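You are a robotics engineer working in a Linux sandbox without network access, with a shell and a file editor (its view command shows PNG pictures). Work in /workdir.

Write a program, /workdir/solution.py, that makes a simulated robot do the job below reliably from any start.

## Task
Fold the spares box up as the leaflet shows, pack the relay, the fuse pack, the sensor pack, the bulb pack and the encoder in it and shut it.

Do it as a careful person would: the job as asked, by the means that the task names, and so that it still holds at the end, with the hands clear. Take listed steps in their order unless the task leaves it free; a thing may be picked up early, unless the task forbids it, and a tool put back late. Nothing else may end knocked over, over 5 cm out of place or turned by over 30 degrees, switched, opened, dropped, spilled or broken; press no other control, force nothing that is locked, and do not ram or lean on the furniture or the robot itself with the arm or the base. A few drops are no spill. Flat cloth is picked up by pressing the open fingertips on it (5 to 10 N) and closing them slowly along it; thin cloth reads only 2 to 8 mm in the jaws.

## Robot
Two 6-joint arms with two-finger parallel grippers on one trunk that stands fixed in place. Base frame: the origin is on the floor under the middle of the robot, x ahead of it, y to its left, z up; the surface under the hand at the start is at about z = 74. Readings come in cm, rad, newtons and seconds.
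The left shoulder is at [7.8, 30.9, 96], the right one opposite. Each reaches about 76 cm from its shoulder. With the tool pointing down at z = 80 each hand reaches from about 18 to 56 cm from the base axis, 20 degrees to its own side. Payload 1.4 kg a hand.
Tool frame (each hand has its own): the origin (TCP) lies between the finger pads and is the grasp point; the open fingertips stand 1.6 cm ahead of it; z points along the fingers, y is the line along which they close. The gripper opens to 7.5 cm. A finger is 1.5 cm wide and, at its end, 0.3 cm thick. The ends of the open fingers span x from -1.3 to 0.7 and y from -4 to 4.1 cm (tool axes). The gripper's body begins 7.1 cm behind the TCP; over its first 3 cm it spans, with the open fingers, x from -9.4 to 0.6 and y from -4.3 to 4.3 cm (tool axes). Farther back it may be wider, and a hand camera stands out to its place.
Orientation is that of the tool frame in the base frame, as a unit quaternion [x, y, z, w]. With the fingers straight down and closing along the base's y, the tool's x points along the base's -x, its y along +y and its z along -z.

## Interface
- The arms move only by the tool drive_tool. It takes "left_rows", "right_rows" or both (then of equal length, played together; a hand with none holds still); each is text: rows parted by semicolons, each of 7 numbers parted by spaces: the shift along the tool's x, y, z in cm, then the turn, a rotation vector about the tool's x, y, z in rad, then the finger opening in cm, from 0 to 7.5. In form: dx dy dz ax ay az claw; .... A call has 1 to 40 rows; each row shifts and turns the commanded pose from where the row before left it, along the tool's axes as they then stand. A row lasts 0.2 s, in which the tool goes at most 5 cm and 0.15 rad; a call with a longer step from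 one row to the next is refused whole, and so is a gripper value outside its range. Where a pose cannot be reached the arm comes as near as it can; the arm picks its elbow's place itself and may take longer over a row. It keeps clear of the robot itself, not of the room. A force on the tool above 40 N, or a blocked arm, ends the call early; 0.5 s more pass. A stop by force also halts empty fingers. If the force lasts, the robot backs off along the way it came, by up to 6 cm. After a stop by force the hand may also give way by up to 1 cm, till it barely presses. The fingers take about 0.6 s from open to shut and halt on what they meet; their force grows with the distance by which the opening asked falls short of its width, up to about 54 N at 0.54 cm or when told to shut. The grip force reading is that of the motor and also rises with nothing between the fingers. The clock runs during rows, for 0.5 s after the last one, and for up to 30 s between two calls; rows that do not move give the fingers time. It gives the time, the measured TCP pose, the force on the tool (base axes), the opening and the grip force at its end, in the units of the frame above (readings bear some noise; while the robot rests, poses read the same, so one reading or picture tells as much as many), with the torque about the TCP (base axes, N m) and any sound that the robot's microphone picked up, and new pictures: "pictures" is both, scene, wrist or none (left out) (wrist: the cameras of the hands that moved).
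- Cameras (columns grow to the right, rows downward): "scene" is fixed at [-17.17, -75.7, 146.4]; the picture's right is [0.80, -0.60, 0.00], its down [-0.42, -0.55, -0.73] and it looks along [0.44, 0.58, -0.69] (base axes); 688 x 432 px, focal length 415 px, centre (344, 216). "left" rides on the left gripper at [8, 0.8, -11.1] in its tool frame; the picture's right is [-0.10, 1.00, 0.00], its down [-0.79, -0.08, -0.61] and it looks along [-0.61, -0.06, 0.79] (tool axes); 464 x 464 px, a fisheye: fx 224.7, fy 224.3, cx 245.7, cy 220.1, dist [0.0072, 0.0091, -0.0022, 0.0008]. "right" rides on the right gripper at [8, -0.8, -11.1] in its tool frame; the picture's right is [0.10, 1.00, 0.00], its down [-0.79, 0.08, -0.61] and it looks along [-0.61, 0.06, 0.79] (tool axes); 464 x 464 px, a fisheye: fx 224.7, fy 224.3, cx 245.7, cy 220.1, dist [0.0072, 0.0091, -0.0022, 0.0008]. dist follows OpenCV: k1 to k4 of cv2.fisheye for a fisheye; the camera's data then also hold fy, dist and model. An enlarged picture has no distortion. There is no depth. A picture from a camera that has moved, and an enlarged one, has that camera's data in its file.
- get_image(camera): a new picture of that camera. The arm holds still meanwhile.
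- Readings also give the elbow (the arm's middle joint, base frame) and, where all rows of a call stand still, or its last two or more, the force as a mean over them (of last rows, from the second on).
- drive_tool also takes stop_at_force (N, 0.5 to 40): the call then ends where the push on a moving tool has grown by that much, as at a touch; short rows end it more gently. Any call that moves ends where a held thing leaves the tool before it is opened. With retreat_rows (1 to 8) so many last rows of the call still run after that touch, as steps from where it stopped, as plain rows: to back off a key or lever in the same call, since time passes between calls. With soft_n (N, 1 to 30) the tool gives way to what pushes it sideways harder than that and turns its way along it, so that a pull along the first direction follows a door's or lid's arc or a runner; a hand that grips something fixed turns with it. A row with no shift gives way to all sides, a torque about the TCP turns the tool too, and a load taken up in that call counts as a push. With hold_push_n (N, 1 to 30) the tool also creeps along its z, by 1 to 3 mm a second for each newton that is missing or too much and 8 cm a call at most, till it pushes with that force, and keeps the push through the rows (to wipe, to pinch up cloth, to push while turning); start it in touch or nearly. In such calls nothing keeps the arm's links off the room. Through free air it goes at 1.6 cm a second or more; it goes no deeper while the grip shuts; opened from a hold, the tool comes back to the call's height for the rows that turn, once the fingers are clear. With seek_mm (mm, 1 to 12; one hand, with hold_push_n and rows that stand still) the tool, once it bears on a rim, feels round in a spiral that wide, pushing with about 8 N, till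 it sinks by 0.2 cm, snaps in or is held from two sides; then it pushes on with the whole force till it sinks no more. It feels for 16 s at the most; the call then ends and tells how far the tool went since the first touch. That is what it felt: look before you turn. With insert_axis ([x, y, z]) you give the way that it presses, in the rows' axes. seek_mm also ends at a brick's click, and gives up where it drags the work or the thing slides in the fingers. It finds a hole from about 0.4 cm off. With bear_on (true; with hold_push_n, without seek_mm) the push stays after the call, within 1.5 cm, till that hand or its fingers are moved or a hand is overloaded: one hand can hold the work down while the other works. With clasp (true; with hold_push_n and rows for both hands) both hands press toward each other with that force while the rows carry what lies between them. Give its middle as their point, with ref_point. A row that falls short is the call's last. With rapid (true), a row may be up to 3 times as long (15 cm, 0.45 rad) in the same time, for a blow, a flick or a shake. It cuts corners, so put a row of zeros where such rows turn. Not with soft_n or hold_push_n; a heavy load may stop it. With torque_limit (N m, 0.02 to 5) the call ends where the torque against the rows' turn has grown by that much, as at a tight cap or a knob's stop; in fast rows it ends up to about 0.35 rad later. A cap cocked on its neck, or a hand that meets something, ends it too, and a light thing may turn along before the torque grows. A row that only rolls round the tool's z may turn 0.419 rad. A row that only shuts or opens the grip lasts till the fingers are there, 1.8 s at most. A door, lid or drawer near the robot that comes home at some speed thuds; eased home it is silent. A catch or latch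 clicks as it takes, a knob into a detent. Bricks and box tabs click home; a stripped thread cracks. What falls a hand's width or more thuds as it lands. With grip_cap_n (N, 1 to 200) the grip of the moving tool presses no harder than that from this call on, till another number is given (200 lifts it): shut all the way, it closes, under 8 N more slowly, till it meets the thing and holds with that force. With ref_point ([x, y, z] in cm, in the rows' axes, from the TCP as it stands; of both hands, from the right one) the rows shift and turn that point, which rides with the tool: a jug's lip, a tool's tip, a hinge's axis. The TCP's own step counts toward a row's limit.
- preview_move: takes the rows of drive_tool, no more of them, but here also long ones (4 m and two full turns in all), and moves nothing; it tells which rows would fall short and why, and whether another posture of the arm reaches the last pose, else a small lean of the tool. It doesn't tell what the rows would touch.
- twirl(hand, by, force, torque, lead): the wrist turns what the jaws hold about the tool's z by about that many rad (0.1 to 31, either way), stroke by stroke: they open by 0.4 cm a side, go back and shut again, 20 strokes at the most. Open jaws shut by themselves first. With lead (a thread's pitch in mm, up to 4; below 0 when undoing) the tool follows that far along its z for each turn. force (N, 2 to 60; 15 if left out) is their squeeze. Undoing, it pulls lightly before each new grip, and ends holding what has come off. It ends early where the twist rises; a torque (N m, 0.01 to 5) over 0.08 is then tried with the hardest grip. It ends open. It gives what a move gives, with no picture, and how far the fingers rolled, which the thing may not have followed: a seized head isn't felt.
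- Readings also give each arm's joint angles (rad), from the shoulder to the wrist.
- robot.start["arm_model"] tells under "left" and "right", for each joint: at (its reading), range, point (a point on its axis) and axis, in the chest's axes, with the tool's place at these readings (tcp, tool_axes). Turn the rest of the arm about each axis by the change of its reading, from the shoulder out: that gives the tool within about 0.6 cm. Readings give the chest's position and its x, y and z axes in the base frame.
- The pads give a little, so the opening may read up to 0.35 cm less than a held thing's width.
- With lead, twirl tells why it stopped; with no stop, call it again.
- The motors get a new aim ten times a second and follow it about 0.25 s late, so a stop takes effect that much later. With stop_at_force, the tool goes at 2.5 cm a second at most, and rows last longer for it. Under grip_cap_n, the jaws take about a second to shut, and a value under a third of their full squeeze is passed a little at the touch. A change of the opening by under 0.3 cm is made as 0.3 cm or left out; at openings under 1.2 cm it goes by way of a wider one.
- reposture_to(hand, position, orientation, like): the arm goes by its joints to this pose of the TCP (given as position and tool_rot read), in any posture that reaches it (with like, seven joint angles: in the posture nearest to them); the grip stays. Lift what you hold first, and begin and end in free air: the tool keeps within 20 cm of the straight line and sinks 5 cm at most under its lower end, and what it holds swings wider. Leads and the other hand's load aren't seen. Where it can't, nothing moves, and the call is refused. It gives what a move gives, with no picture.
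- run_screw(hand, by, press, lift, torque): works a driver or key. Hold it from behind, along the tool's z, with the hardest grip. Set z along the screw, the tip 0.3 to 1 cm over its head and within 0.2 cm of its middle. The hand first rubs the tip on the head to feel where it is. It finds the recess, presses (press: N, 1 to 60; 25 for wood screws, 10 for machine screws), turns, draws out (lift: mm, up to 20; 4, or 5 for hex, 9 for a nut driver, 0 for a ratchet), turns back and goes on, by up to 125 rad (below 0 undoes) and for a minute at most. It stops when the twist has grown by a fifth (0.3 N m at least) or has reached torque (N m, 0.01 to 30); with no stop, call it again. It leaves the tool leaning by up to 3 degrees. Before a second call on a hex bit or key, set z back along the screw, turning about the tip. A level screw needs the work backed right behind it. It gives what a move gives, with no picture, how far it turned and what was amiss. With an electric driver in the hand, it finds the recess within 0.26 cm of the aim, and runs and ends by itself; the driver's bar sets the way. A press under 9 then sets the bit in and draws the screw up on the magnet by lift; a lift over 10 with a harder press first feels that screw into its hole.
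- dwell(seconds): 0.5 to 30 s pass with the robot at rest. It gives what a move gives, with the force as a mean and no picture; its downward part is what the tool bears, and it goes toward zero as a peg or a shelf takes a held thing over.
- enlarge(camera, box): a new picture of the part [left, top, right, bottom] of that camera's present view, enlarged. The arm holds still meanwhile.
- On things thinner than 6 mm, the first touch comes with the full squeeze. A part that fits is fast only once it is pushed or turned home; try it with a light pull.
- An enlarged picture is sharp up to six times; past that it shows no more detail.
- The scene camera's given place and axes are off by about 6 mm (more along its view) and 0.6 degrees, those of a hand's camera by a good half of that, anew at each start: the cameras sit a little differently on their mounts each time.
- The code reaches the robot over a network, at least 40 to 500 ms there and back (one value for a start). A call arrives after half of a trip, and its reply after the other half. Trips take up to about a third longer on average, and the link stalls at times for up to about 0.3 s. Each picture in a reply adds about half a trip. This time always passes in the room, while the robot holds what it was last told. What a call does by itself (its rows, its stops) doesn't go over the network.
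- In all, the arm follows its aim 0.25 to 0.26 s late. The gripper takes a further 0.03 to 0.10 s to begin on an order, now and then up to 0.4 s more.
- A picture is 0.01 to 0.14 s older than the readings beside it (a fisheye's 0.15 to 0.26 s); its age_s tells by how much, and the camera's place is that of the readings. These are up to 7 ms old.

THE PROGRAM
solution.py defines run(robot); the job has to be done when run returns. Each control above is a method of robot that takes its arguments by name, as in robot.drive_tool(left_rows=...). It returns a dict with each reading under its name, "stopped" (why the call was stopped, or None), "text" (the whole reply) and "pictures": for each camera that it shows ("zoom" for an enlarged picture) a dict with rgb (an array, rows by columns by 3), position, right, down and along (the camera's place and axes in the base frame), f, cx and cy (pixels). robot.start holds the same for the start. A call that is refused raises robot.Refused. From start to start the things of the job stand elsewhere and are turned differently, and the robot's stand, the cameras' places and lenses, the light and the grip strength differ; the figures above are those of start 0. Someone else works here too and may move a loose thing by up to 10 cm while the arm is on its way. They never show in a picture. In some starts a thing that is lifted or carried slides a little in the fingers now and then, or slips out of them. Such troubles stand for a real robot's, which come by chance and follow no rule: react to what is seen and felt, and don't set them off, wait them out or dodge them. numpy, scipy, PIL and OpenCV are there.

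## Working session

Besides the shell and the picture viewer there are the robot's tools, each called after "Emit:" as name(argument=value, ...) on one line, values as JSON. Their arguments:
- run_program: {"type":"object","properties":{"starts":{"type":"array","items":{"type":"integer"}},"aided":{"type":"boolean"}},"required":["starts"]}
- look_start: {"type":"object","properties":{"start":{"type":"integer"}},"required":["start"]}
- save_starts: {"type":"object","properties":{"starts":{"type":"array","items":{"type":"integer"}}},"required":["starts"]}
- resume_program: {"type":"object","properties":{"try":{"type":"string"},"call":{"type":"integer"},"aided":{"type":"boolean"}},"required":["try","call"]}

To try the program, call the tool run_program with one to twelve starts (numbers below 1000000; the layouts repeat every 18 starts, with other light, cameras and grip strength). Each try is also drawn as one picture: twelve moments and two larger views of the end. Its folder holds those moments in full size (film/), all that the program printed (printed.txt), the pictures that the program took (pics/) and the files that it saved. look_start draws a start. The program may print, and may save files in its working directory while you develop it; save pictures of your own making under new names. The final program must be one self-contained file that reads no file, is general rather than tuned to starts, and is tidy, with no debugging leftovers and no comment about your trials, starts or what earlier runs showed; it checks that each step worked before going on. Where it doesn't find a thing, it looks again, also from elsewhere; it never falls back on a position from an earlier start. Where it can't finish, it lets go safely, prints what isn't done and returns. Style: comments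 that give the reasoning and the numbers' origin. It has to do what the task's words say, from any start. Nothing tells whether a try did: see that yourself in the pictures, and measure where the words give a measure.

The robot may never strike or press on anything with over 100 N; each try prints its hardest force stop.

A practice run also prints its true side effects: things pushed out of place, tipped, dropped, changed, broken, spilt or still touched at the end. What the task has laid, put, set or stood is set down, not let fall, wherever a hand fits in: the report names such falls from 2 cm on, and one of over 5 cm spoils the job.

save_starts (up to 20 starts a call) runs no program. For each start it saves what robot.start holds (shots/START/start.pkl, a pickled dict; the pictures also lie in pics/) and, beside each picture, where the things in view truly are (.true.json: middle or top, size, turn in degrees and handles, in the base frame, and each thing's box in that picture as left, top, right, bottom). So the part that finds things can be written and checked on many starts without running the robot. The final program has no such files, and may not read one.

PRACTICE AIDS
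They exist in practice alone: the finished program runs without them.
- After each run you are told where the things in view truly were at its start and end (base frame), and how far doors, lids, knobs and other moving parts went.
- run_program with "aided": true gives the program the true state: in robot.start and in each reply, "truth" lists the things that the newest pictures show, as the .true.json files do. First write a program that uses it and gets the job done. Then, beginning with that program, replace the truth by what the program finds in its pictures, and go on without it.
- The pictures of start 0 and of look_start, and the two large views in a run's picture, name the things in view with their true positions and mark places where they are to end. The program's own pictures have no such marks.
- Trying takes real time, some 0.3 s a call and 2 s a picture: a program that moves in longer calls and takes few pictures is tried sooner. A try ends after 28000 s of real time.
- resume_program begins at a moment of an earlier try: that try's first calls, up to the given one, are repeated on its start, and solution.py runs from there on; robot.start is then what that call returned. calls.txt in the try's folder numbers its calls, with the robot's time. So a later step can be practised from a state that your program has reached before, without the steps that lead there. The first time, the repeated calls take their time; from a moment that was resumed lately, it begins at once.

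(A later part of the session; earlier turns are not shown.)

```bash
cd /workdir; sed -n 258,540p src/j_job.py
```

```text
            tip = apply(hands.pose(h), way.points[goal])
            reached = max(reached, norm(tips[:goal + 1] - tip).argmin())
            lag, off = (tips[goal] - tip) @ ahead[-1], tips[reached] - tip
            off -= off @ ahead[-1] * ahead[-1]
            forward, aside = np.clip(forward + 1.2 * lag, -5, most), np.clip(aside + off, -4, 4)
            print("    goal %.0f at %.0f lag %.1f off" % (way.angles[goal], way.angles[reached], lag), (tip - tips[goal]) @ base[:3, :3], "fw %.1f op %.1f g%.0f" % (forward, hands.opening(h), hands.now[h + "_gripper_force"]))  # dbg
            if goal == last and lag < .3:
                break
        return way.angles[reached]

    def get_under(self, way):
        """Gets a fingertip under a panel's raised edge."""
        h, base = way.hand, self.box.base
        self.hands.settle(h, base @ raised(way.poses[1], .7), within=.25)
        self.hands.follow(h, base @ way.poses[1], still=1)
        self.hands.follow(h, base @ way.path[0], way.claws[0], (rotate(base, way.pushes[0]), way.points[0]), step=1.5, still=1)
        if way.name == "front": self.tell(way, "under")  # dbg

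    def push_up(self, way, first, last):
        """Pushes a wall up by the panel beyond it, along this part of the way's path."""
        base, rise = self.box.base, np.r_[first:last:3, last]
        if self.hands.follow(way.hand, base @ way.path[rise], way.claws[rise], (rotate(base, way.pushes[rise]), TIP), step=1.5):
            raise Failed("the %s hand was stopped at the %s wall" % (way.hand, way.name))
        self.tell(way, "up")  # dbg

    # ------------------------------------------------------------------------------------------------ walls and ears
    def pin(self, way, force, tilt, opening, claw=None, on=-1, **options):
        """Tilts and closes the hand while its inner finger pins the card where it is. The push bears on the point
        `on`, from -1 at the inner finger to 1 at the outer one."""
        tilt, opening = np.broadcast_arrays(np.atleast_1d(tilt), opening)
        # With both tips down the push is shared; it passes to the inner one as the outer one rises.
        point = way.finger(opening, np.interp(tilt, [-2, 3], [-.6, -1]) + on + 1)
        return self.hands.follow(way.hand, self.box.base @ way.at(tilt, opening, -way.inset, -.4), opening if claw is None else claw,
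                                 (-force * Z, point), step=1.2, **options)

    def lift(self, way, force):
        """A flap that lies too flat to get behind is taken up by friction: the outer pad presses on its edge with 12 N,
        and the hand tilts and closes so that the pad follows the edge's arc."""
        hands, length, angle = self.hands, way.length, way.angle
        touch = way.inset + length * cos(angle)
        for force in force * np.array([.92, .8, .7]):      # the pad's first touch jolts the force toward the robot's limit
            if not (self.pin(way, force, way.level, touch + .1, still=1) or
                    self.pin(way, force, way.level, touch, touch - 1, still=3, grip_cap_n=12)):
                break
        self.tell(way, "edge %.2f" % touch)  # dbg
        inset = np.clip(hands.opening(way.hand) + .1 - length * cos(angle), way.inset - .6, way.inset + .6)
        a = np.arange(angle + 4, 80, 4)
        x, z, up = length * cos(a) + inset, length * sin(a) - CARD / 2, length * sin(angle) - CARD / 2
        opening = np.sqrt(x * x + z * z - up * up)
        tilt = atan(z, x) - atan(up, opening)
        return self.pin(way, force, tilt[tilt < way.tilt], opening[tilt < way.tilt], opening[tilt < way.tilt] - .9)

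    def hook(self, way, force, last):
        """The outer finger closes on a raised flap till it stands, then climbs its back and bends it over to `last`."""
        a, level = np.linspace(80, last, 10), np.arange(OPEN, way.inset + .9, -.5)
        r = np.interp(a, [80, 130], [1, min(way.length - 1.3, (way.inset * sin(way.tilt) - .1) / sin(140 - way.tilt))])
        x, z = r * cos(a) + CARD * sin(a) + way.inset, r * sin(a) - CARD * cos(a) - CARD / 2
        tilt, opening = np.minimum(np.r_[0 * level, atan(z, x)], way.tilt), np.r_[level, np.maximum(np.hypot(x, z), 1.3)]
        return self.pin(way, force, tilt, opening, on=np.interp(np.r_[0 * level, a], [135, 165], [-1, -.55]), grip_cap_n=15, still=1)

    def fold(self, goals, stations=(-5, -2.5, 0, 2.5, 5), tilts=(49, 42, 35, 28)):
        """Folds flaps up, pass by pass. `goals` has for each the angle that it is to stay at, and the one that it is
        bent to. A flap that falls short again and again is bent farther each time, and in the end may stay a little lower."""
        hands, short, least = self.hands, Counter(), {name: goal[0] for name, goal in goals.items()}
        creases = {name: "top,inner" if name == "top" else name for name in goals}
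        todo = lambda: [n for n in goals if self.box[creases[n]] < least[n]]
        ranges = lambda name: {creases[name]: (0, 30 if name == "top" else 95)}
        review = lambda name: self.inspect(ranges(name), eye=(0, 20 * ("flap" in goals), 27))

        def once():
            way, _ = self.plan(lambda: [way for n in todo() for way in combinations(
                Fold, self.box, name=[n], station=[s * (.6 if "wing" in n else 1) for s in stations], tilt=tilts, **Astride.CHOICES)])
            h, hooks, (enough, last) = way.hand, way.angle >= way.HOOKS, goals[way.name]
            self.approach(way)
            hands.settle(h, self.box.base @ way.at(-2, OPEN, -way.inset, 1), within=.15)
            force = self.bear(h, self.box.base @ way.at(way.level, OPEN, -way.inset, -.4), way.finger(OPEN, -.6), way.force)
            stopped = self.hook(way, force, last + 4 * min(short[way.name], 2)) if hooks else self.lift(way, force)
            if stopped:
                hands.play(h, hands.aim[h], OPEN, still=2)
            else:
                self.tell(way, "bent")  # dbg
                hands.wait(SETTING if hooks or way.name == "top" else 3)
            # The hand opens with a light hold on the card, and rises straight off it so as not to drag it along.
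            along = rotate(inv(self.box.base @ way.frame), hands.pose(h)[:3, 2])
            tilt = atan(along[0], -along[2])
            if not stopped:
                self.pin(way, 10, tilt, np.linspace(hands.opening(h), OPEN, 4)[1:])
            away = way.at([tilt, tilt, tilt, tilt / 2], OPEN, -way.inset, [.15, 1.5, 3, 7])
            hands.follow(h, self.box.base @ [*away, way.poses[-1] if hooks else way.at(-2, OPEN, -way.inset, 7)], OPEN)
            self.look(h, ranges(way.name), 3) or review(way.name)
            short[way.name] += enough - 14 < way.angle
            least[way.name] = enough - 2 * np.clip(short[way.name] - 1, 0, 3)
            if way.name not in todo():
                least[way.name] = enough - 6       # from now on only a knock counts, not the scatter of the pictures
            elif self.box[way.creases] < way.angle + 2:
                raise Failed("the %s does not stay up" % way.name)

        # Work on one flap may knock another down, so they are all looked at again at the end.
        for names in ([], goals if len(goals) > 1 else []):
            for name in names:
                review(name)
            self.until(lambda: not todo(), once, lambda: review(self.tried[1] if self.tried[0] == "Fold" else todo()[0]), 12)

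    def pins(self, spots, force):
        return combinations(Press, self.hands.arm, self.box.base, force, spot=spots, **Press.CHOICES)

    def fold_ears(self):
        hands, todo = self.hands, lambda: [n for n in EARS if self.box[n] < 73]
        # The box is pinned by its base, or by a panel that still lies flat.
        spots = [(x, y, CARD / 2) for x in (-4, 0, 4) for y in (-4, 0, 4)] + [(0, y, CARD / 2) for y in (-10.5, 10.5, 17)]

        def once():
            way, holder = self.both(lambda: combinations(Poke, self.box, name=todo(), **Poke.CHOICES), lambda: self.pins(spots, 18))
            h, base, back = way.hand, self.box.base, np.flatnonzero(way.angles >= 63)[::-3]
            hands.settle(h, base @ way.path[0])
            self.shove(way, 0, len(way.path) - 1, 12, 8)
            hands.wait(SETTING)
            hands.follow(h, base @ way.path[back], push=(rotate(base, way.pushes[back]) * np.linspace(.6, 0, len(back))[:, None], END), step=2)
            hands.follow(h, base @ way.poses[-1])
            self.let_go(holder)
            hands.box = self.box.bent({way.name: 82})
            self.inspect({way.name: (0, 95), NAMES[PARENT[NAMES.index(way.name)]]: (60, 93)})
            if way.name in todo():
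                raise Failed("the %s does not stay in" % way.name)

        self.until(lambda: not todo(), once, lambda: self.inspect({n: (0, 95) for n in todo()}), 8)

    # ------------------------------------------------------------------------------------------------ the front
    def straighten(self, name):
        """A crease's friction holds a side, an ear or a wing anywhere within some 7 degrees; a pinch takes it to the right end."""
        ways = (self.planner.grips([name]) if name in SIDES else
                combinations(Pinch, name=[name], station=[4, 5], **Astride.CHOICES) if name in EARS else
                combinations(Nudge, self.box, name=[name], station=[-2, 0, 2], **Astride.CHOICES))
        found = self.planner.choose(ways, [], self.box.base[None], litter=self.hands.litter())
        if found:
            print("straighten", found.way.key)  # dbg
            self.approach(found.way)
            self.grasp(found.way)
            self.hands.follow(found.way.hand, self.box.base @ found.way.poses[-1], step=1.5, still=1)
            self.let_go(found.way)
            self.hands.box = self.box.bent({name: min(self.box[name] + 4, 89)})

    def rock(self, way):
        """The tabs meet the base 20 degrees early. Tilted outward, the inner pad draws the wall up and over. Upright
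        again, so that it does not jam, a light grip then slides to the wall's foot and drags the tabs into their slots."""
        hands, h, base = self.hands, way.hand, self.box.base

        def squeeze(tilt, height, down, grip):
            hands.follow(h, base @ way.at(tilt, 0, -.34, height), 0, (3 * base[:3, 1] - down * Z, TIP), step=2, still=3, grip_cap_n=grip)
            self.tell(way, "squeeze %d %.1f %d %d" % (tilt, height, down, grip))  # dbg
            if hands.opening(h) < .3:
                raise Failed("the front wall is not between the fingers")

        for stage in ((-8, 1.6, 0, 200), (0, 1.6, 0, 200), (0, .5, 20, 10), (0, .5, 20, 6), (0, .5, 14, 40), (8, .5, 14, 40)):
            if hands.clicks < 2:
                squeeze(*stage)
        squeeze(0, .8, 0, 20)
        hands.follow(h, hands.pose(h), 5, still=3)
        hands.follow(h, raised(hands.pose(h), 9), grip_cap_n=200)

    def swaying(self):
        """The grips that hold the box by a side wall while the front comes up: by one that leans far out, if any does."""
        grips = self.planner.grips([n for n in SIDES if self.box[n] < 62] or SIDES, force=18.0, sway=11)
        if not grips:
            raise Failed("a side wall has fallen")
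        return grips

    def roll(self, levers):
        """The front ears stop the front wall at upright only if a side wall stands true, so the other hand grips one.
        But an ear that stands out a little over the flat wall would lock it by friction. So till the wall is 18 degrees
        short of upright, that hand leans its side out, which lifts the ear's tip to where the wall can push it in."""
        hands = self.hands
        tilts = [-50] if self.box["front"] < 20 else [-50, -42, -34]       # only a flat hand gets under a low edge
        choices = (lambda: combinations(Roll, self.box, levers[0], station=[-2, 0, 2], tilt=tilts, **Astride.CHOICES),
                   self.swaying)
        self.plan(*choices)
        # The inner wall would come down on an ear that stands farther in than the wall's top is wide.
        for name in [n for n in SIDES if self.box[n] < 82] + [n for n in EARS[2:] if self.box[n] > 94]:
            self.straighten(name)
        way, holder = self.both(*choices)
        hands.clicks, steep = 0, max(way.bent - 6, 0)
        hands.follow(holder.hand, self.box.base @ holder.poses[3], push=(-holder.force * Z, TIP), step=1.2)
        self.tell(holder, "swayed")  # dbg
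        self.get_under(way)
        self.push_up(way, 0, steep)
        hands.follow(holder.hand, self.box.base @ holder.poses[2], push=(-holder.force * Z, TIP), step=1.2)
        self.tell(holder, "righted")  # dbg
        self.push_up(way, steep, way.bent)
        if apply(inv(self.box.base) @ hands.pose(way.hand), way.points[way.bent])[1] < apply(way.path, way.points)[way.bent, 1] - 1.6:
            raise Failed("the front wall does not come up")
        levers.pop(0)
        if self.shove(way, way.bent, len(way.path) - 7, 7, 12) < 145:
            raise Failed("the inner wall does not go down")
        self.rock(way)
        self.let_go(holder)

    def swing(self, way, holder):
        """Swings a wall up by a grip on a panel beyond it, lets its crease set, and lets go where it comes to rest."""
        hands, h = self.hands, way.hand
        self.grasp(way)
        self.tell(way, "gripped")  # dbg
        self.shove(way, 0, len(way.path) - 1, 12, 8)
        hands.wait(SETTING)
        self.tell(way, "swung")  # dbg
        hands.follow(h, self.box.base @ way.rest, step=1.5)
        self.let_go(holder)
        here = hands.pose(h)
        hands.follow(h, [here, here, here @ pose(p=-7 * Z)], [3, 5, 5], step=2)

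    def hoist(self):
        way, holder = self.both(lambda: combinations(Hoist, self.box, station=[-2, 0, 2], **Astride.CHOICES), self.swaying)
        self.hands.follow(holder.hand, self.box.base @ holder.poses[3], push=(-holder.force * Z, TIP), step=1.2)
        self.swing(way, holder)

    def seat(self):
        """Presses on the rolled wall's top till its tabs click home."""
        hands = self.hands
        way, _ = self.both(lambda: combinations(Seat, hand=HANDS, station=[-4, 0, 4], sign=[1, -1], lean=[-20, 0, 20]), list)
        hands.settle(way.hand, self.box.base @ raised(way.poses[1], 1), within=.2)
        for force in (8, 16, 24):
            if hands.clicks < 2:
                hands.follow(way.hand, [self.box.base @ raised(way.poses[1], -.3)] * 2, push=(-force * Z, TIP), step=1.2)
        self.let_go(way)

    def close_front(self):
        hands, presses, levers = self.hands, [], [Roll.PLAIN, Roll.PLAIN, Roll.FAR] * 4
        rolled = dict.fromkeys(FRONT[:3] + SIDES + EARS[2:], 90)
        review = lambda: self.inspect({"front": (0, 72), "top,inner": (0, 66)}, rolled, (0, -8, 26))

        def once():
            fallen = {name: (52, 95) for name in SIDES if self.box[name] <= 50}
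            if fallen:                                     # work on its ears has knocked a side down, too far for a grip
                self.fold(fallen, (-1, 0, 1))
            if self.box["front,top,inner"] < 19:           # a slight bend lets a finger under the strip's edge
                self.fold({"top": (23, 0)}, (-1, 0, 1), (49, 42, 33))
            if self.box["front"] < 25 and self.box["top,inner"] > Hoist.STEEP:
                if self.box["inner"] > self.box["top"] - 5:      # the second crease has gone weak; a short lever spares it
                    levers[0] = Roll.NEAR
                self.hoist()
                self.inspect({"front": (0, 72), "top,inner": (0, 66)}, eye=(0, -8, 26))
                if self.box["front"] < 25:
                    raise Failed("the front wall does not stay up")
            if self.box["front"] < 80:
                self.roll(levers)
            elif len(presses) % 2 == 0:
                way, _ = self.both(lambda: combinations(Hold, name=["front"], station=[-2, 0, 2], force=[18.0], **Astride.CHOICES), list)
                presses.append(way)
                self.grasp(way)
                self.rock(way)
            else:
                presses.append(self.seat())
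                self.planner.spurned.append(self.tried)
            review()
            if self.box["front"] < 80:
                raise Failed("the front wall springs open")

        self.until(lambda: self.box["front"] >= 80 and (hands.clicks >= 2 or len(presses) > 5), once, review, 8)

    # ------------------------------------------------------------------------------------------------ the items
    def carry(self, item, way, turned, goal, boxed=False):
        """Takes the item up and sets it down at `goal`, which moves along with the box if `boxed`."""
        hands, h, self.tried = self.hands, way.hand, way.key
        print("carry", item.name, way.key, item.T[:2, 3], "->", goal[:2, 3])  # dbg
        before = item.T
        hands.park(OTHER[h])
        self.hover(way, before @ turned)
        if not self.sight([hands.picture(h)], item, 13, 1.1):
            self.seek(item)
            hands.park(OTHER[h])
        source = item.T @ turned
        print("   seen off by", (inv(before) @ item.T)[:2, 3], "%.0f" % heading(inv(before) @ item.T), hands.robot.item(item))  # dbg
        if np.isinf(self.planner.costs([way], source[None], -3)) or self.planner.gap(way, source, hands.litter(item), self.box) < -.5:
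            raise Failed("the %s has been moved" % item.name)
        if norm(hands.pose(h)[:3, 3] - (source @ way.poses[0])[:3, 3]) > 2.5:
            self.hover(way, source)
        hands.settle(h, source @ way.poses[1])
        hands.follow(h, source @ way.poses[2], push=(-Z, TIP), step=1.5)
        if apply(hands.pose(h), TIP)[2] > apply(source @ way.poses[2], TIP)[2] + 1:
            raise Failed("a finger has landed on the %s" % item.name)
        hands.play(h, hands.aim[h], 0, still=1, grip_cap_n=20)
        print("   width %.2f" % hands.opening(h), "tip", apply(inv(source) @ hands.pose(h), TIP))  # dbg
        hands.loose.remove(item)
        hands.carrier = h
```

```bash
cd /workdir; cat src/h_ways.py src/k_main.py
```

```text
# ---------------------------------------------------------------------------------------------------- ways to work
SIDES = ["right side", "left side"]
FRONT = ["front", "top", "inner", "right tab", "left tab"]
ROLLED = FRONT + ["right front ear", "left front ear"]
END = TIP - .3 * X                     # the middle of the shut fingers' end, which is 1.5 by 0.6 cm


class Way:
    """One way to do a step: the hand, and its key poses and openings in the frame of the box or item. The hand has to
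    keep off the box but for the panels in `ignores`. It bears with `force`, or with `least` if it can't do more, on
    the points in `stands`, which need the table under them."""
    cost, force, least, stands, ignores = 0.0, 0.0, 0.0, np.zeros((1, 3)), []
    sweeps = []                        # angles that the creases pass, at which the box must not meet the hand that holds it
    shared = None                      # how many of the key poses that hand stays for, if not for all


def combinations(kind, *fixed, **choices):
    """A way for each combination of the choices, which also serves as its key."""
    ways = []
    for values in itertools.product(*choices.values()):
        ways.append(kind(*fixed, **dict(zip(choices, values))))
        ways[-1].key = (kind.__name__, *values)
    return ways


def bearing(deg):
    """Unit vectors in a crease's frame, at these angles up from the flat panel."""
    return np.stack([cos(deg), 0 * cos(deg), sin(deg)], -1)


def strip(wall, top, up, bend, out):
    """The point `out` cm along the panel beyond a wall and its top, with the wall at `up` and the rest bent by `bend`."""
    return wall * bearing(up) + top * bearing(up + bend / 2) + out * bearing(up + bend)


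class Astride(Way):
    """A hand astride a crease, `station` cm from its middle, closing across it. `sign` says which way round the hand
    is, and `lean` how far it leans along the crease. The crease's frame has x out along the flat panel and z up."""
    CHOICES = dict(hand=HANDS, sign=[1, -1], lean=[-30, -15, 0, 15, 30])

    def __init__(self, name, hand, station, sign, lean):
        self.name, self.hand, self.sign, self.lean, self.cost = name, hand, sign, lean, abs(lean) / 30
        k = NAMES.index(name)
        out, along = np.cross(Z, AXIS[k]), station + 22 * ("wing" in name)
        self.frame = pose(np.column_stack([out, np.cross(Z, out), Z]), PIVOT[k] + abs(AXIS[k]) * along)

    def finger(self, opening, side):
        """The tip of the outer (1) or inner (-1) finger, in the tool frame."""
        return TIP + np.asarray(side * self.sign * opening / 2)[..., None] * Y

    def at(self, tilt, opening, x, z, side=-1):
        """The pose with that finger's tip at (x, z) of the crease's frame. A positive tilt raises the outer finger."""
        R = turn(Y, -np.asarray(tilt, float)) @ turn(X, self.lean) @ frame(-Z, self.sign * Y)
        place = np.asarray(x)[..., None] * X + (np.asarray(z)[..., None] + .5 * abs(sin(self.lean))) * Z
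        return self.frame @ placed(R, place, self.finger(np.asarray(opening, float), side))


class Fold(Astride):
    """One finger pins the card inside the crease, the other works the flap from outside, up to a tilt of `tilt`.
    The two creases of the front wall's top bend as one."""
    force, least = 26.0, 20.0          # with less, the flap levers the pinned panel off the table
    GAP = .6                           # between the outer pad and the flap's edge, for the hand to come down
    HOOKS = 27                         # the angle from which the flap's edge slides up a closing pad (friction 0.5)

    def __init__(self, box, name, hand, station, sign, lean, tilt):
        super().__init__(name, hand, station, sign, lean)
        self.creases, outer = ("top,inner", "inner") if name == "top" else (name, name)
        x = np.arange(3, 6, .02)
        self.length = x[_inside(NAMES.index(outer), apply(self.frame, x[:, None] * X)) > 0].max()
        self.angle, self.tilt = box[self.creases], tilt
        self.inset = min(5.6, OPEN - self.GAP - self.length * max(cos(self.angle), 0))
        if name == "top":              # squeezed at a high tilt, a flat strip buckles at its second crease only
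            best = 33 if self.angle < 4 else 42
            self.cost += (tilt - best) / 5 if tilt >= best else np.inf
        else:
            self.cost += (49 - tilt) / 15 if self.angle < self.HOOKS else abs(42 - tilt) / 15
        # To reach the edge of a flat flap, the outer finger goes down on the table. The pad begins 0.5 cm from the
        # finger's corner on the side of the tool's -x, so a lean to that side lifts the pad off the edge.
        self.level = -3.5 * (self.angle < 10)
        self.cost += (self.angle < 10) * (2.5 if sign * lean > 0 else .5 * bool(lean))
        # The last pose is for a look at the flap's inner face: from straight above, a standing flap is seen edge-on.
        self.openings, over = np.array([OPEN, OPEN, 6, 3, OPEN, OPEN]), max(self.length * sin(self.angle), 2) + 2.5
        self.poses = self.at([-2, -2, tilt / 2, tilt, tilt, tilt / 2], self.openings, -self.inset, [over, .15, .15, .15, .15, 7])
        self.stands = apply(self.frame, [[-self.inset, 0, 0], [0, 0, 0]])
        self.ignores = list(itertools.compress(NAMES, CARRIES[NAMES.index(name)]))


class Hold(Astride):
    """A grip on both faces of a standing wall, `height` cm up and leaning out by `slant` degrees: to draw the box over
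    the table, or to hold it down with that wall upright. If there is a `sway`, a last pose leans it out by that much."""

    def __init__(self, name, hand, station, sign, lean, force=0.0, height=2.2, slant=0, sway=0):
        super().__init__(name, hand, station, sign, lean)
        self.openings, self.force, self.least = np.array([5, 5, 0, 0][:3 + bool(sway)]), force, .6 * force
        slants = np.array([slant, slant, slant, sway])
        out = height * sin(slants) + [.8, .8, 0, 0] if name != "front" else -.34
        self.poses = self.at(-slants, 0, out, np.array([6.5, height, height, height]))[:len(self.openings)]
        self.ignores, self.stands = ROLLED if name == "front" else [name], apply(self.frame, [[-1, 0, 0]]) * (force > 0)


class Nudge(Hold):
    """A grip on a wing of the raised lid that leans it in."""

    def __init__(self, box, name, hand, station, sign, lean):
        super().__init__(name, hand, station, sign, lean, sway=-16)
        self.poses = inv(box.base) @ box.panels()[NAMES.index("lid")] @ self.poses


class Pinch(Hold):
    """A grip on a front ear that draws it back to 0.3 cm beyond its place."""

    def __init__(self, name, hand, station, sign, lean):
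        super().__init__("front", hand, station if "right" in name else -station, sign, lean)
        self.poses = pose(p=-.3 * Y) @ self.poses


class Press(Way):
    """Shut fingers that press on a spot by the lowest corner of their end, to pin the box while the other hand works.
    They lean out from the arm's foot and to one side, and are rolled from the middle of the wrist's range."""
    CHOICES = dict(hand=HANDS, lean=[-15, 0, 15, 30, 42], side=[-32, -16, 0, 16, 32], roll=[-90, -45, 0, 45, 90])

    def __init__(self, arms, base, force, spot, hand, lean, side, roll):
        self.hand, self.force, self.least, self.stands, self.openings = hand, force, .6 * force, np.array([spot]), np.zeros(2)
        self.ignores = ROLLED if spot[2] > 1 else []
        self.out = base[:3, :3].T @ unit((apply(base, spot) - arms[hand].foot) * [1, 1, 0])
        R = turn(self.out, side) @ turn(np.cross(self.out, Z), lean) @ frame(-Z, -self.out) @ turn(Z, roll)
        self.point = END - np.clip(8 * R[2], -1, 1) * [.75, .3, 0]
        self.poses = placed(R, self.stands + [[0, 0, 6], [0, 0, 0]], self.point)
        # The nearer to the box's middle, the less the box tends to turn about the fingers.
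        self.cost = norm(self.stands[0]) / 8 + np.hypot(lean, side) / 40


class Seat(Way):
    """Shut fingers press on the top of the rolled wall, with the 1.5 cm of their ends across it."""
    force, least, ignores = 24.0, 18.0, ROLLED

    def __init__(self, hand, station, sign, lean):
        self.hand, self.stands, self.openings, self.cost = hand, np.array([[station, -7.7, 4.95]]), np.zeros(2), abs(lean) / 20
        self.poses = placed(turn(Y, lean) @ frame(-Z, sign * Y), self.stands + [[0, 0, 5], [0, 0, 0]], END)


class Poke(Way):
    """Shut fingers push an ear round while the other hand holds the box. They lean back so that only their tips
    touch it, low down: a push at its top would tip the side wall in and jam the ear on the card under it, or later
    bend the wall out. `facing` is the angle from the push to the tool's x at first; the hand follows a share of the turn.
    Where room is short it starts with only a `part` of its lean, since the first degrees take little force."""
    CHOICES = dict(hand=HANDS, facing=range(-150, 181, 30), share=[1, .66, .33, 0], part=[1, .35])
    RADIUS, HEIGHT = 4.3, 1.7

    def __init__(self, box, name, hand, facing, share, part):
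        self.name, self.hand, self.ignores = name, hand, [name]
        side = PARENT[NAMES.index(name)]
        mirror = np.r_[np.sign(OUTLINE[NAMES.index(name)].mean(0)), 1]
        way = lambda deg: (cos(deg)[:, None] * Y - sin(deg)[:, None] * X) * mirror
        self.angles = e = np.arange(-27, 151, 3.0)
        ahead, off = way(e + 90), facing + (share - 1) * e
        # Over their last 3.2 cm the fingers widen by 1.3 cm on their backs and by 1.9 cm on the side of the tool's -x.
        lean = 5 + atan(np.hypot(1.3 * sin(off), 1.9 * np.minimum(cos(off), 0)), 3.2)
        R = turn(np.cross(ahead, Z), lean * np.interp(e, [0, 33], [part, 1])) @ frame(-Z, way(e + 90 + off))
        clear = CARD / 2 + np.hypot(.75 * cos(off), .3 * sin(off))
        tips = [9.65, 7.82, self.HEIGHT] * mirror + self.RADIUS * way(e) - clear[:, None] * ahead
        # On a side wall that leans out, the ear rises as it turns in; tips that got under it would lever the wall down.
        leaning = about(PIVOT[side], AXIS[side], np.clip(box.angles[side], 72, 90) - 92)
        self.path, self.ahead = placed(R, apply(leaning, tips), END), rotate(leaning, ahead)
        self.claws, self.points = 0 * e, np.tile(END, (len(e), 1))
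        self.pushes = np.interp(e, [-8, 15, 150], [0, 1, 2.6])[:, None] * self.ahead
        keys = self.path[np.searchsorted(e, [-27, 0, 30, 63, 105, 150])]
        self.poses = np.concatenate([raised(keys[:1], 6), keys, raised(keys[3:4], 6)])
        self.openings, self.cost = np.zeros(len(self.poses)), lean.mean() / 25 + 1.5 * (1 - part)


class Roll(Astride):
    """A fingertip gets under the raised edge of the front strip, pushes it up till the wall stands, and bends the inner
    wall over and down. The other finger then meets it from outside the front wall."""
    WALL, TOP, INNER = 4.79, .68, 4.67
    NEAR, PLAIN, FAR = .8, 1.8, 3.0    # levers: how far beyond the top's creases the tip may push
    ignores, sweeps = FRONT, [{"front": 90, "top": half, "inner": half} for half in (15, 30, 45, 60)]

    def __init__(self, box, lever, hand, station, sign, lean, tilt):
        super().__init__("front", hand, station, sign, lean)
        first, rise = np.clip(box["top,inner"], 0, 150), np.arange(np.clip(box["front"] - 6, 0, 84), 90, 3)
        self.angles = bend = np.r_[first + 0 * rise, np.linspace(first, 180, int((180 - first) / 3) + 1)]
        up, self.bent = np.r_[rise, np.full(len(bend) - len(rise), 90)], len(rise)
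        # The edge rides on the finger's back, which is 22 degrees steeper than the finger, till the strip is steeper still.
        edge, back = strip(self.WALL, self.TOP, up, bend, self.INNER), 112 + tilt
        # The top's two creases lie so close that a push far out bends only the weaker one, and the tabs then hang too
        # high. So the tip goes to `lever` cm from them till the top is bent: at once if there is room under the edge, else
        # when the wall stands, since friction from sliding there in the rise would bend the top instead of the wall.
        overlap, most = np.clip((edge[0, 2] - .8) / sin(back), 1.47, 2.1), self.INNER - lever
        overlap = np.minimum(np.interp(bend - first, [0, 30], [overlap, most]), np.interp(bend, [110, 145], [most, 1.47]))
        tips = edge - overlap[:, None] * bearing(np.maximum(up + bend, back)) + .3 * bearing(np.maximum(up + np.minimum(bend, 120), back) - 90)
        tips[:, 2] = np.maximum(tips[:, 2], .35)
        tilts = np.maximum(np.interp(bend, [0, 60, 90, 160], [tilt, max(tilt, -46), max(tilt, -37), 0]) + up - 90, tilt)
        # The outer fingertip stays 1 cm below the front wall's top. Once the push on the strip is downward, it has to
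        # hold that wall against the ears, or the strip would come to lie on them.
        outside = (np.where(up < 90, .15, np.interp(bend, [55, 90], [1, .15])) - (tips * bearing(up - 90)).sum(1)) / np.maximum(sin(up - tilts), .3)
        below = ((tips * bearing(up)).sum(1) - 3.8) / np.maximum(-cos(up - tilts), .1)
        widest = np.maximum((tips[:, 2] - 2.5) / sin(-tilt), outside * (bend > 90))          # it keeps 2.5 cm off the table
        self.claws = np.clip(np.minimum(np.maximum(outside, below), widest), 0, OPEN)
        # While the edge rides on the finger, friction lifts it, and that needs a push along the strip.
        # A strip that is steep already needs less of it, and would fold under it.
        along = np.interp(up + bend, [back, back + 25], [4 * np.interp(first, [30, 50], [1, .4]), -.5])
        rising = (np.interp(up + bend, [first, first + 9], [-.5, 1.8])[:, None] * bearing(up + bend + 90) -
                  along[:, None] * bearing(up + bend / 2) + np.interp(first, [45, 90], [0, 3.5]) * bearing(up + 90))
        start = tips[0] + 1.5 * bearing(max(up[0] + first, 90) - 90)
        if box["front"] > 30 and first > 82:
            # A wall that has sprung open half-way is pushed up by the outer finger, with the inner one out of the way.
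            tilts[:self.bent], self.claws[:self.bent] = tilt, OPEN
            tips[:self.bent] = 3.2 * bearing(rise) + .15 * bearing(rise - 90) + OPEN * bearing(180 + tilt)
            rising, start = np.interp(up, [up[0], 90], [0, 5])[:, None] * bearing(up + 90), tips[0] + 2.5 * X
        inward, down = (np.interp(bend, [0, 15, 45, 90, 115, 150, 180], f)
                        for f in ([1.5, 3.5, 3.5, 3, 3, 2.2, 1.5], [0, 0, 2, 7, 7.5, 5.5, 4]))
        down *= np.interp(bend, [110, 145], [(self.PLAIN + self.TOP) / (lever + self.TOP), 1])
        self.pushes = rotate(self.frame, np.where(up[:, None] < 90, rising, -np.c_[inward, 0 * bend, down]))
        self.path, self.points = self.at(tilts, self.claws, tips[:, 0], tips[:, 2]), self.finger(self.claws, -1)
        self.ahead = rotate(self.frame, bearing(up + bend + 90))
        claw, now = min(self.claws[0] + 2.5 * (first > 60), OPEN), strip(self.WALL, self.TOP, box["front"], first, self.INNER)
        entry = self.at(tilts[0], claw, max(now[0] + 2, start[0]), np.array([max(now[2], start[2], 3) + 3, start[2]]))
        keys = np.r_[0, self.bent // 2, np.linspace(self.bent, len(bend) - 1, 5).astype(int)]
        self.poses = np.concatenate([entry, self.path[keys], self.at([10], 0, -.34, 1.8)])
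        self.openings, self.cost = np.r_[claw, claw, self.claws[keys], 0], self.cost + (50 + tilt) / 20


class Hoist(Astride):
    """A grip on the inner wall, which pulls the front wall upright and the strip beyond it straight again."""
    STEEP = 36                         # bent farther, a strip gives a push too little lever: it folds, and the wall stays down
    ignores, sweeps = FRONT, [{"front": up, "top": 0, "inner": 0} for up in (60, 90)]

    def __init__(self, box, hand, station, sign, lean):
        super().__init__("front", hand, station, sign, lean)
        self.angles = up = np.arange(90, box["front"] - 1, -3)[::-1]
        held = lambda up, slope: self.at(slope - 90, 0, *strip(Roll.WALL, Roll.TOP, up, slope - up, 2.4).T[::2])
        self.path = held(up, np.linspace(box["front,top,inner"], 88, len(up)))
        self.claws, self.points, self.ahead = 0 * up, np.tile(TIP, (len(up), 1)), rotate(self.frame, bearing(up + 90))
        self.pushes, self.rest = np.linspace(1, 3, len(up))[:, None] * self.ahead, held(50, 80)
        self.poses = np.array([self.path[0] @ pose(p=-6 * Z), *self.path[[0, 0, len(up) // 2, -1]], self.rest @ pose(p=-7 * Z)])
        self.openings = np.array([3.5, 3.5, 0, 0, 0, 5])       # opened wider, the lower finger would meet the table


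class Raise(Hold):
    """A grip on the lid's flap or one of its wings, which swings the lid and the back wall up as one piece."""
    ANGLE = 56

    def __init__(self, box, name, hand, station, sign, lean):
        super().__init__(name, hand, station, sign, lean)
        swing = lambda deg: about(PIVOT[NAMES.index("back")], X, deg)
        self.angles = np.arange(self.ANGLE, min(box["back"], 40), -1.5)[::-1]
        self.path, self.claws, self.points = swing(self.angles) @ self.poses[2], 0 * self.angles, np.tile(TIP, (len(self.angles), 1))
        # A slight pull along the lid keeps its own crease straight.
        self.ahead, self.pushes = rotate(swing(self.angles), Z), rotate(swing(self.angles), [0, 2, 3])
        self.rest = swing(.6 * (self.ANGLE - 14)) @ self.poses[2]
        self.poses = np.concatenate([inv(box.base) @ box.panels()[NAMES.index("lid")] @ self.poses, self.path[[len(self.path) // 2, -1]]])
        self.openings = np.r_[self.openings, 0, 0]


class Shut(Astride):
    """The outer finger gets under the raised lid, pushes it up and bends it over the box. From ALONE degrees on, its
    push holds the box down by itself. The flap, whose crease can't be set beyond 90 degrees, would land on the front
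    wall at LANDS degrees, so from NEAR on the inner finger stands before it, ready to tuck it in."""
    WALL, LID, LEVER, ALONE, NEAR, LANDS = 4.84, 15.32, 11, 51, 69, 77
    ignores, shared, sweeps = NAMES, 7, [{"back": 90, "lid": lid} for lid in (20, 32, 44, ALONE + 3)]

    def __init__(self, box, hand, station, sign, lean, tilt):
        super().__init__("back", hand, station, sign, lean)
        alone = box["back,lid"] > 90 + self.ALONE - 4      # a lid that has stayed this far down is met from above
        first, rise = np.clip(box["lid"], 0, (self.NEAR if alone else self.ALONE) - 3), np.arange(np.clip(box["back"], 0, 84) - 3, 90, 3)
        self.angles = bend = np.r_[first + 0 * rise, np.arange(90, first, -1.5)[::-1]]
        up, self.bent = np.r_[rise, np.full(len(bend) - len(rise), 90)], len(rise)
        edge, slope = strip(self.WALL, 0, up, bend, self.LID), up + bend
        # The lid's edge rides on the finger's pad till the lid is the steeper of the two.
        inset = np.interp(slope, [50, 90], [2.2, self.LID - self.LEVER])
        self.tips = edge - inset[:, None] * bearing(np.maximum(slope, 90 + tilt)) + .2 * bearing(slope - 90)
        tilts = np.interp(slope - 90, [0, 35, 50, 75, 84], [tilt, max(tilt, -34), -20, -5, -10])
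        self.claws = np.full(len(bend), OPEN)
        self.path, self.points = self.at(tilts, OPEN, self.tips[:, 0], self.tips[:, 2], 1), self.finger(self.claws, 1)
        self.ahead = rotate(self.frame, bearing(slope + 90))
        self.pushes = 2 * self.ahead
        last = [self.tuck(self.NEAR, OPEN), self.tuck(self.LANDS + 3, 4), self.path[-1]]
        if alone:
            self.shared, self.poses = 0, np.array([raised(self.path[0], 8), self.path[0], *last])
        else:
            entry = raised(self.path[:1], -.5) @ pose(p=[[0, 0, -9], [0, 0, -2]])
            self.poses = np.array([*entry, *self.path[np.r_[0, self.bent // 2, self.bent, np.searchsorted(bend, [33, self.ALONE])]], *last])
        self.openings = np.r_[np.full(len(self.poses) - 2, OPEN), 4, OPEN]
        self.cost += (50 + tilt) / 20

    def tuck(self, lid, opening):
        """The outer finger on the lid at this angle, and the hand tilted so that the inner one just clears the front wall:
        a push high on the flap would press the lid down instead of bending the flap."""
        x, _, z = self.tips[np.searchsorted(self.angles, lid)]
        return self.at(np.interp(lid, [self.NEAR, self.LANDS + 3], [19, 14]), opening, x, z, 1)


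class Carry(Way):
    """A grip on an item, across its width or its length, with `spare` cm more opening than it needs. The hand leans
    only about the line along which it closes, so that both fingertips stay equally low, 0.45 cm over the table."""
    stands = NOTHING

    def __init__(self, item, hand, lengthwise, lean, spare):
        self.hand, self.width, self.cost = hand, item.size[1 - lengthwise], abs(lean) / 30 + lengthwise + (3 - spare) / 2
        heights = .45 + .75 * abs(sin(lean)) + .8 * cos(lean) + np.array([7.5, 3, 0])
        self.poses = placed(turn(Z, 90 * lengthwise) @ turn(Y, lean) @ frame(-Z, X), np.outer(heights, Z), END - .8 * Z)
        self.openings = np.full(3, min(self.width + spare, OPEN))


class Rake(Press):
    """Shut fingers press on an item that no grip can get at, and slide it by `shift`."""
    CHOICES = dict(hand=HANDS, lean=[-20, 0, 20, 45, 54, 62], side=range(-48, 49, 16), roll=range(-90, 91, 45))

    def __init__(self, arms, item, shift, **slant):
        super().__init__(arms, item.T, 6.0, (0, 0, item.size[2]), **slant)
        self.shift, self.ignores = shift, []
        # The hand comes in from the side that the item is to go to, where there is room.
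        self.poses, self.openings = pose(p=np.outer([.5, 0, 1, 1], shift)) @ self.poses[[0, 1, 1, 0]], np.zeros(4)
        self.stands = np.array([1.4 * self.shift])


def run(robot):
    job = Job(robot)
    steps = job.steps()
    try:
        while steps:
            steps[0][1]()
            steps.pop(0)
    except Exception as failure:           # whatever the trouble is, the hands must still let go
        print("Not done: %s; %s." % (", ".join(name for name, _ in steps), failure))
    if not steps and job.hands.clicks < 2:
        print("Not sure: the front wall's tabs were not both heard to click home.")
    job.hands.retire()
```

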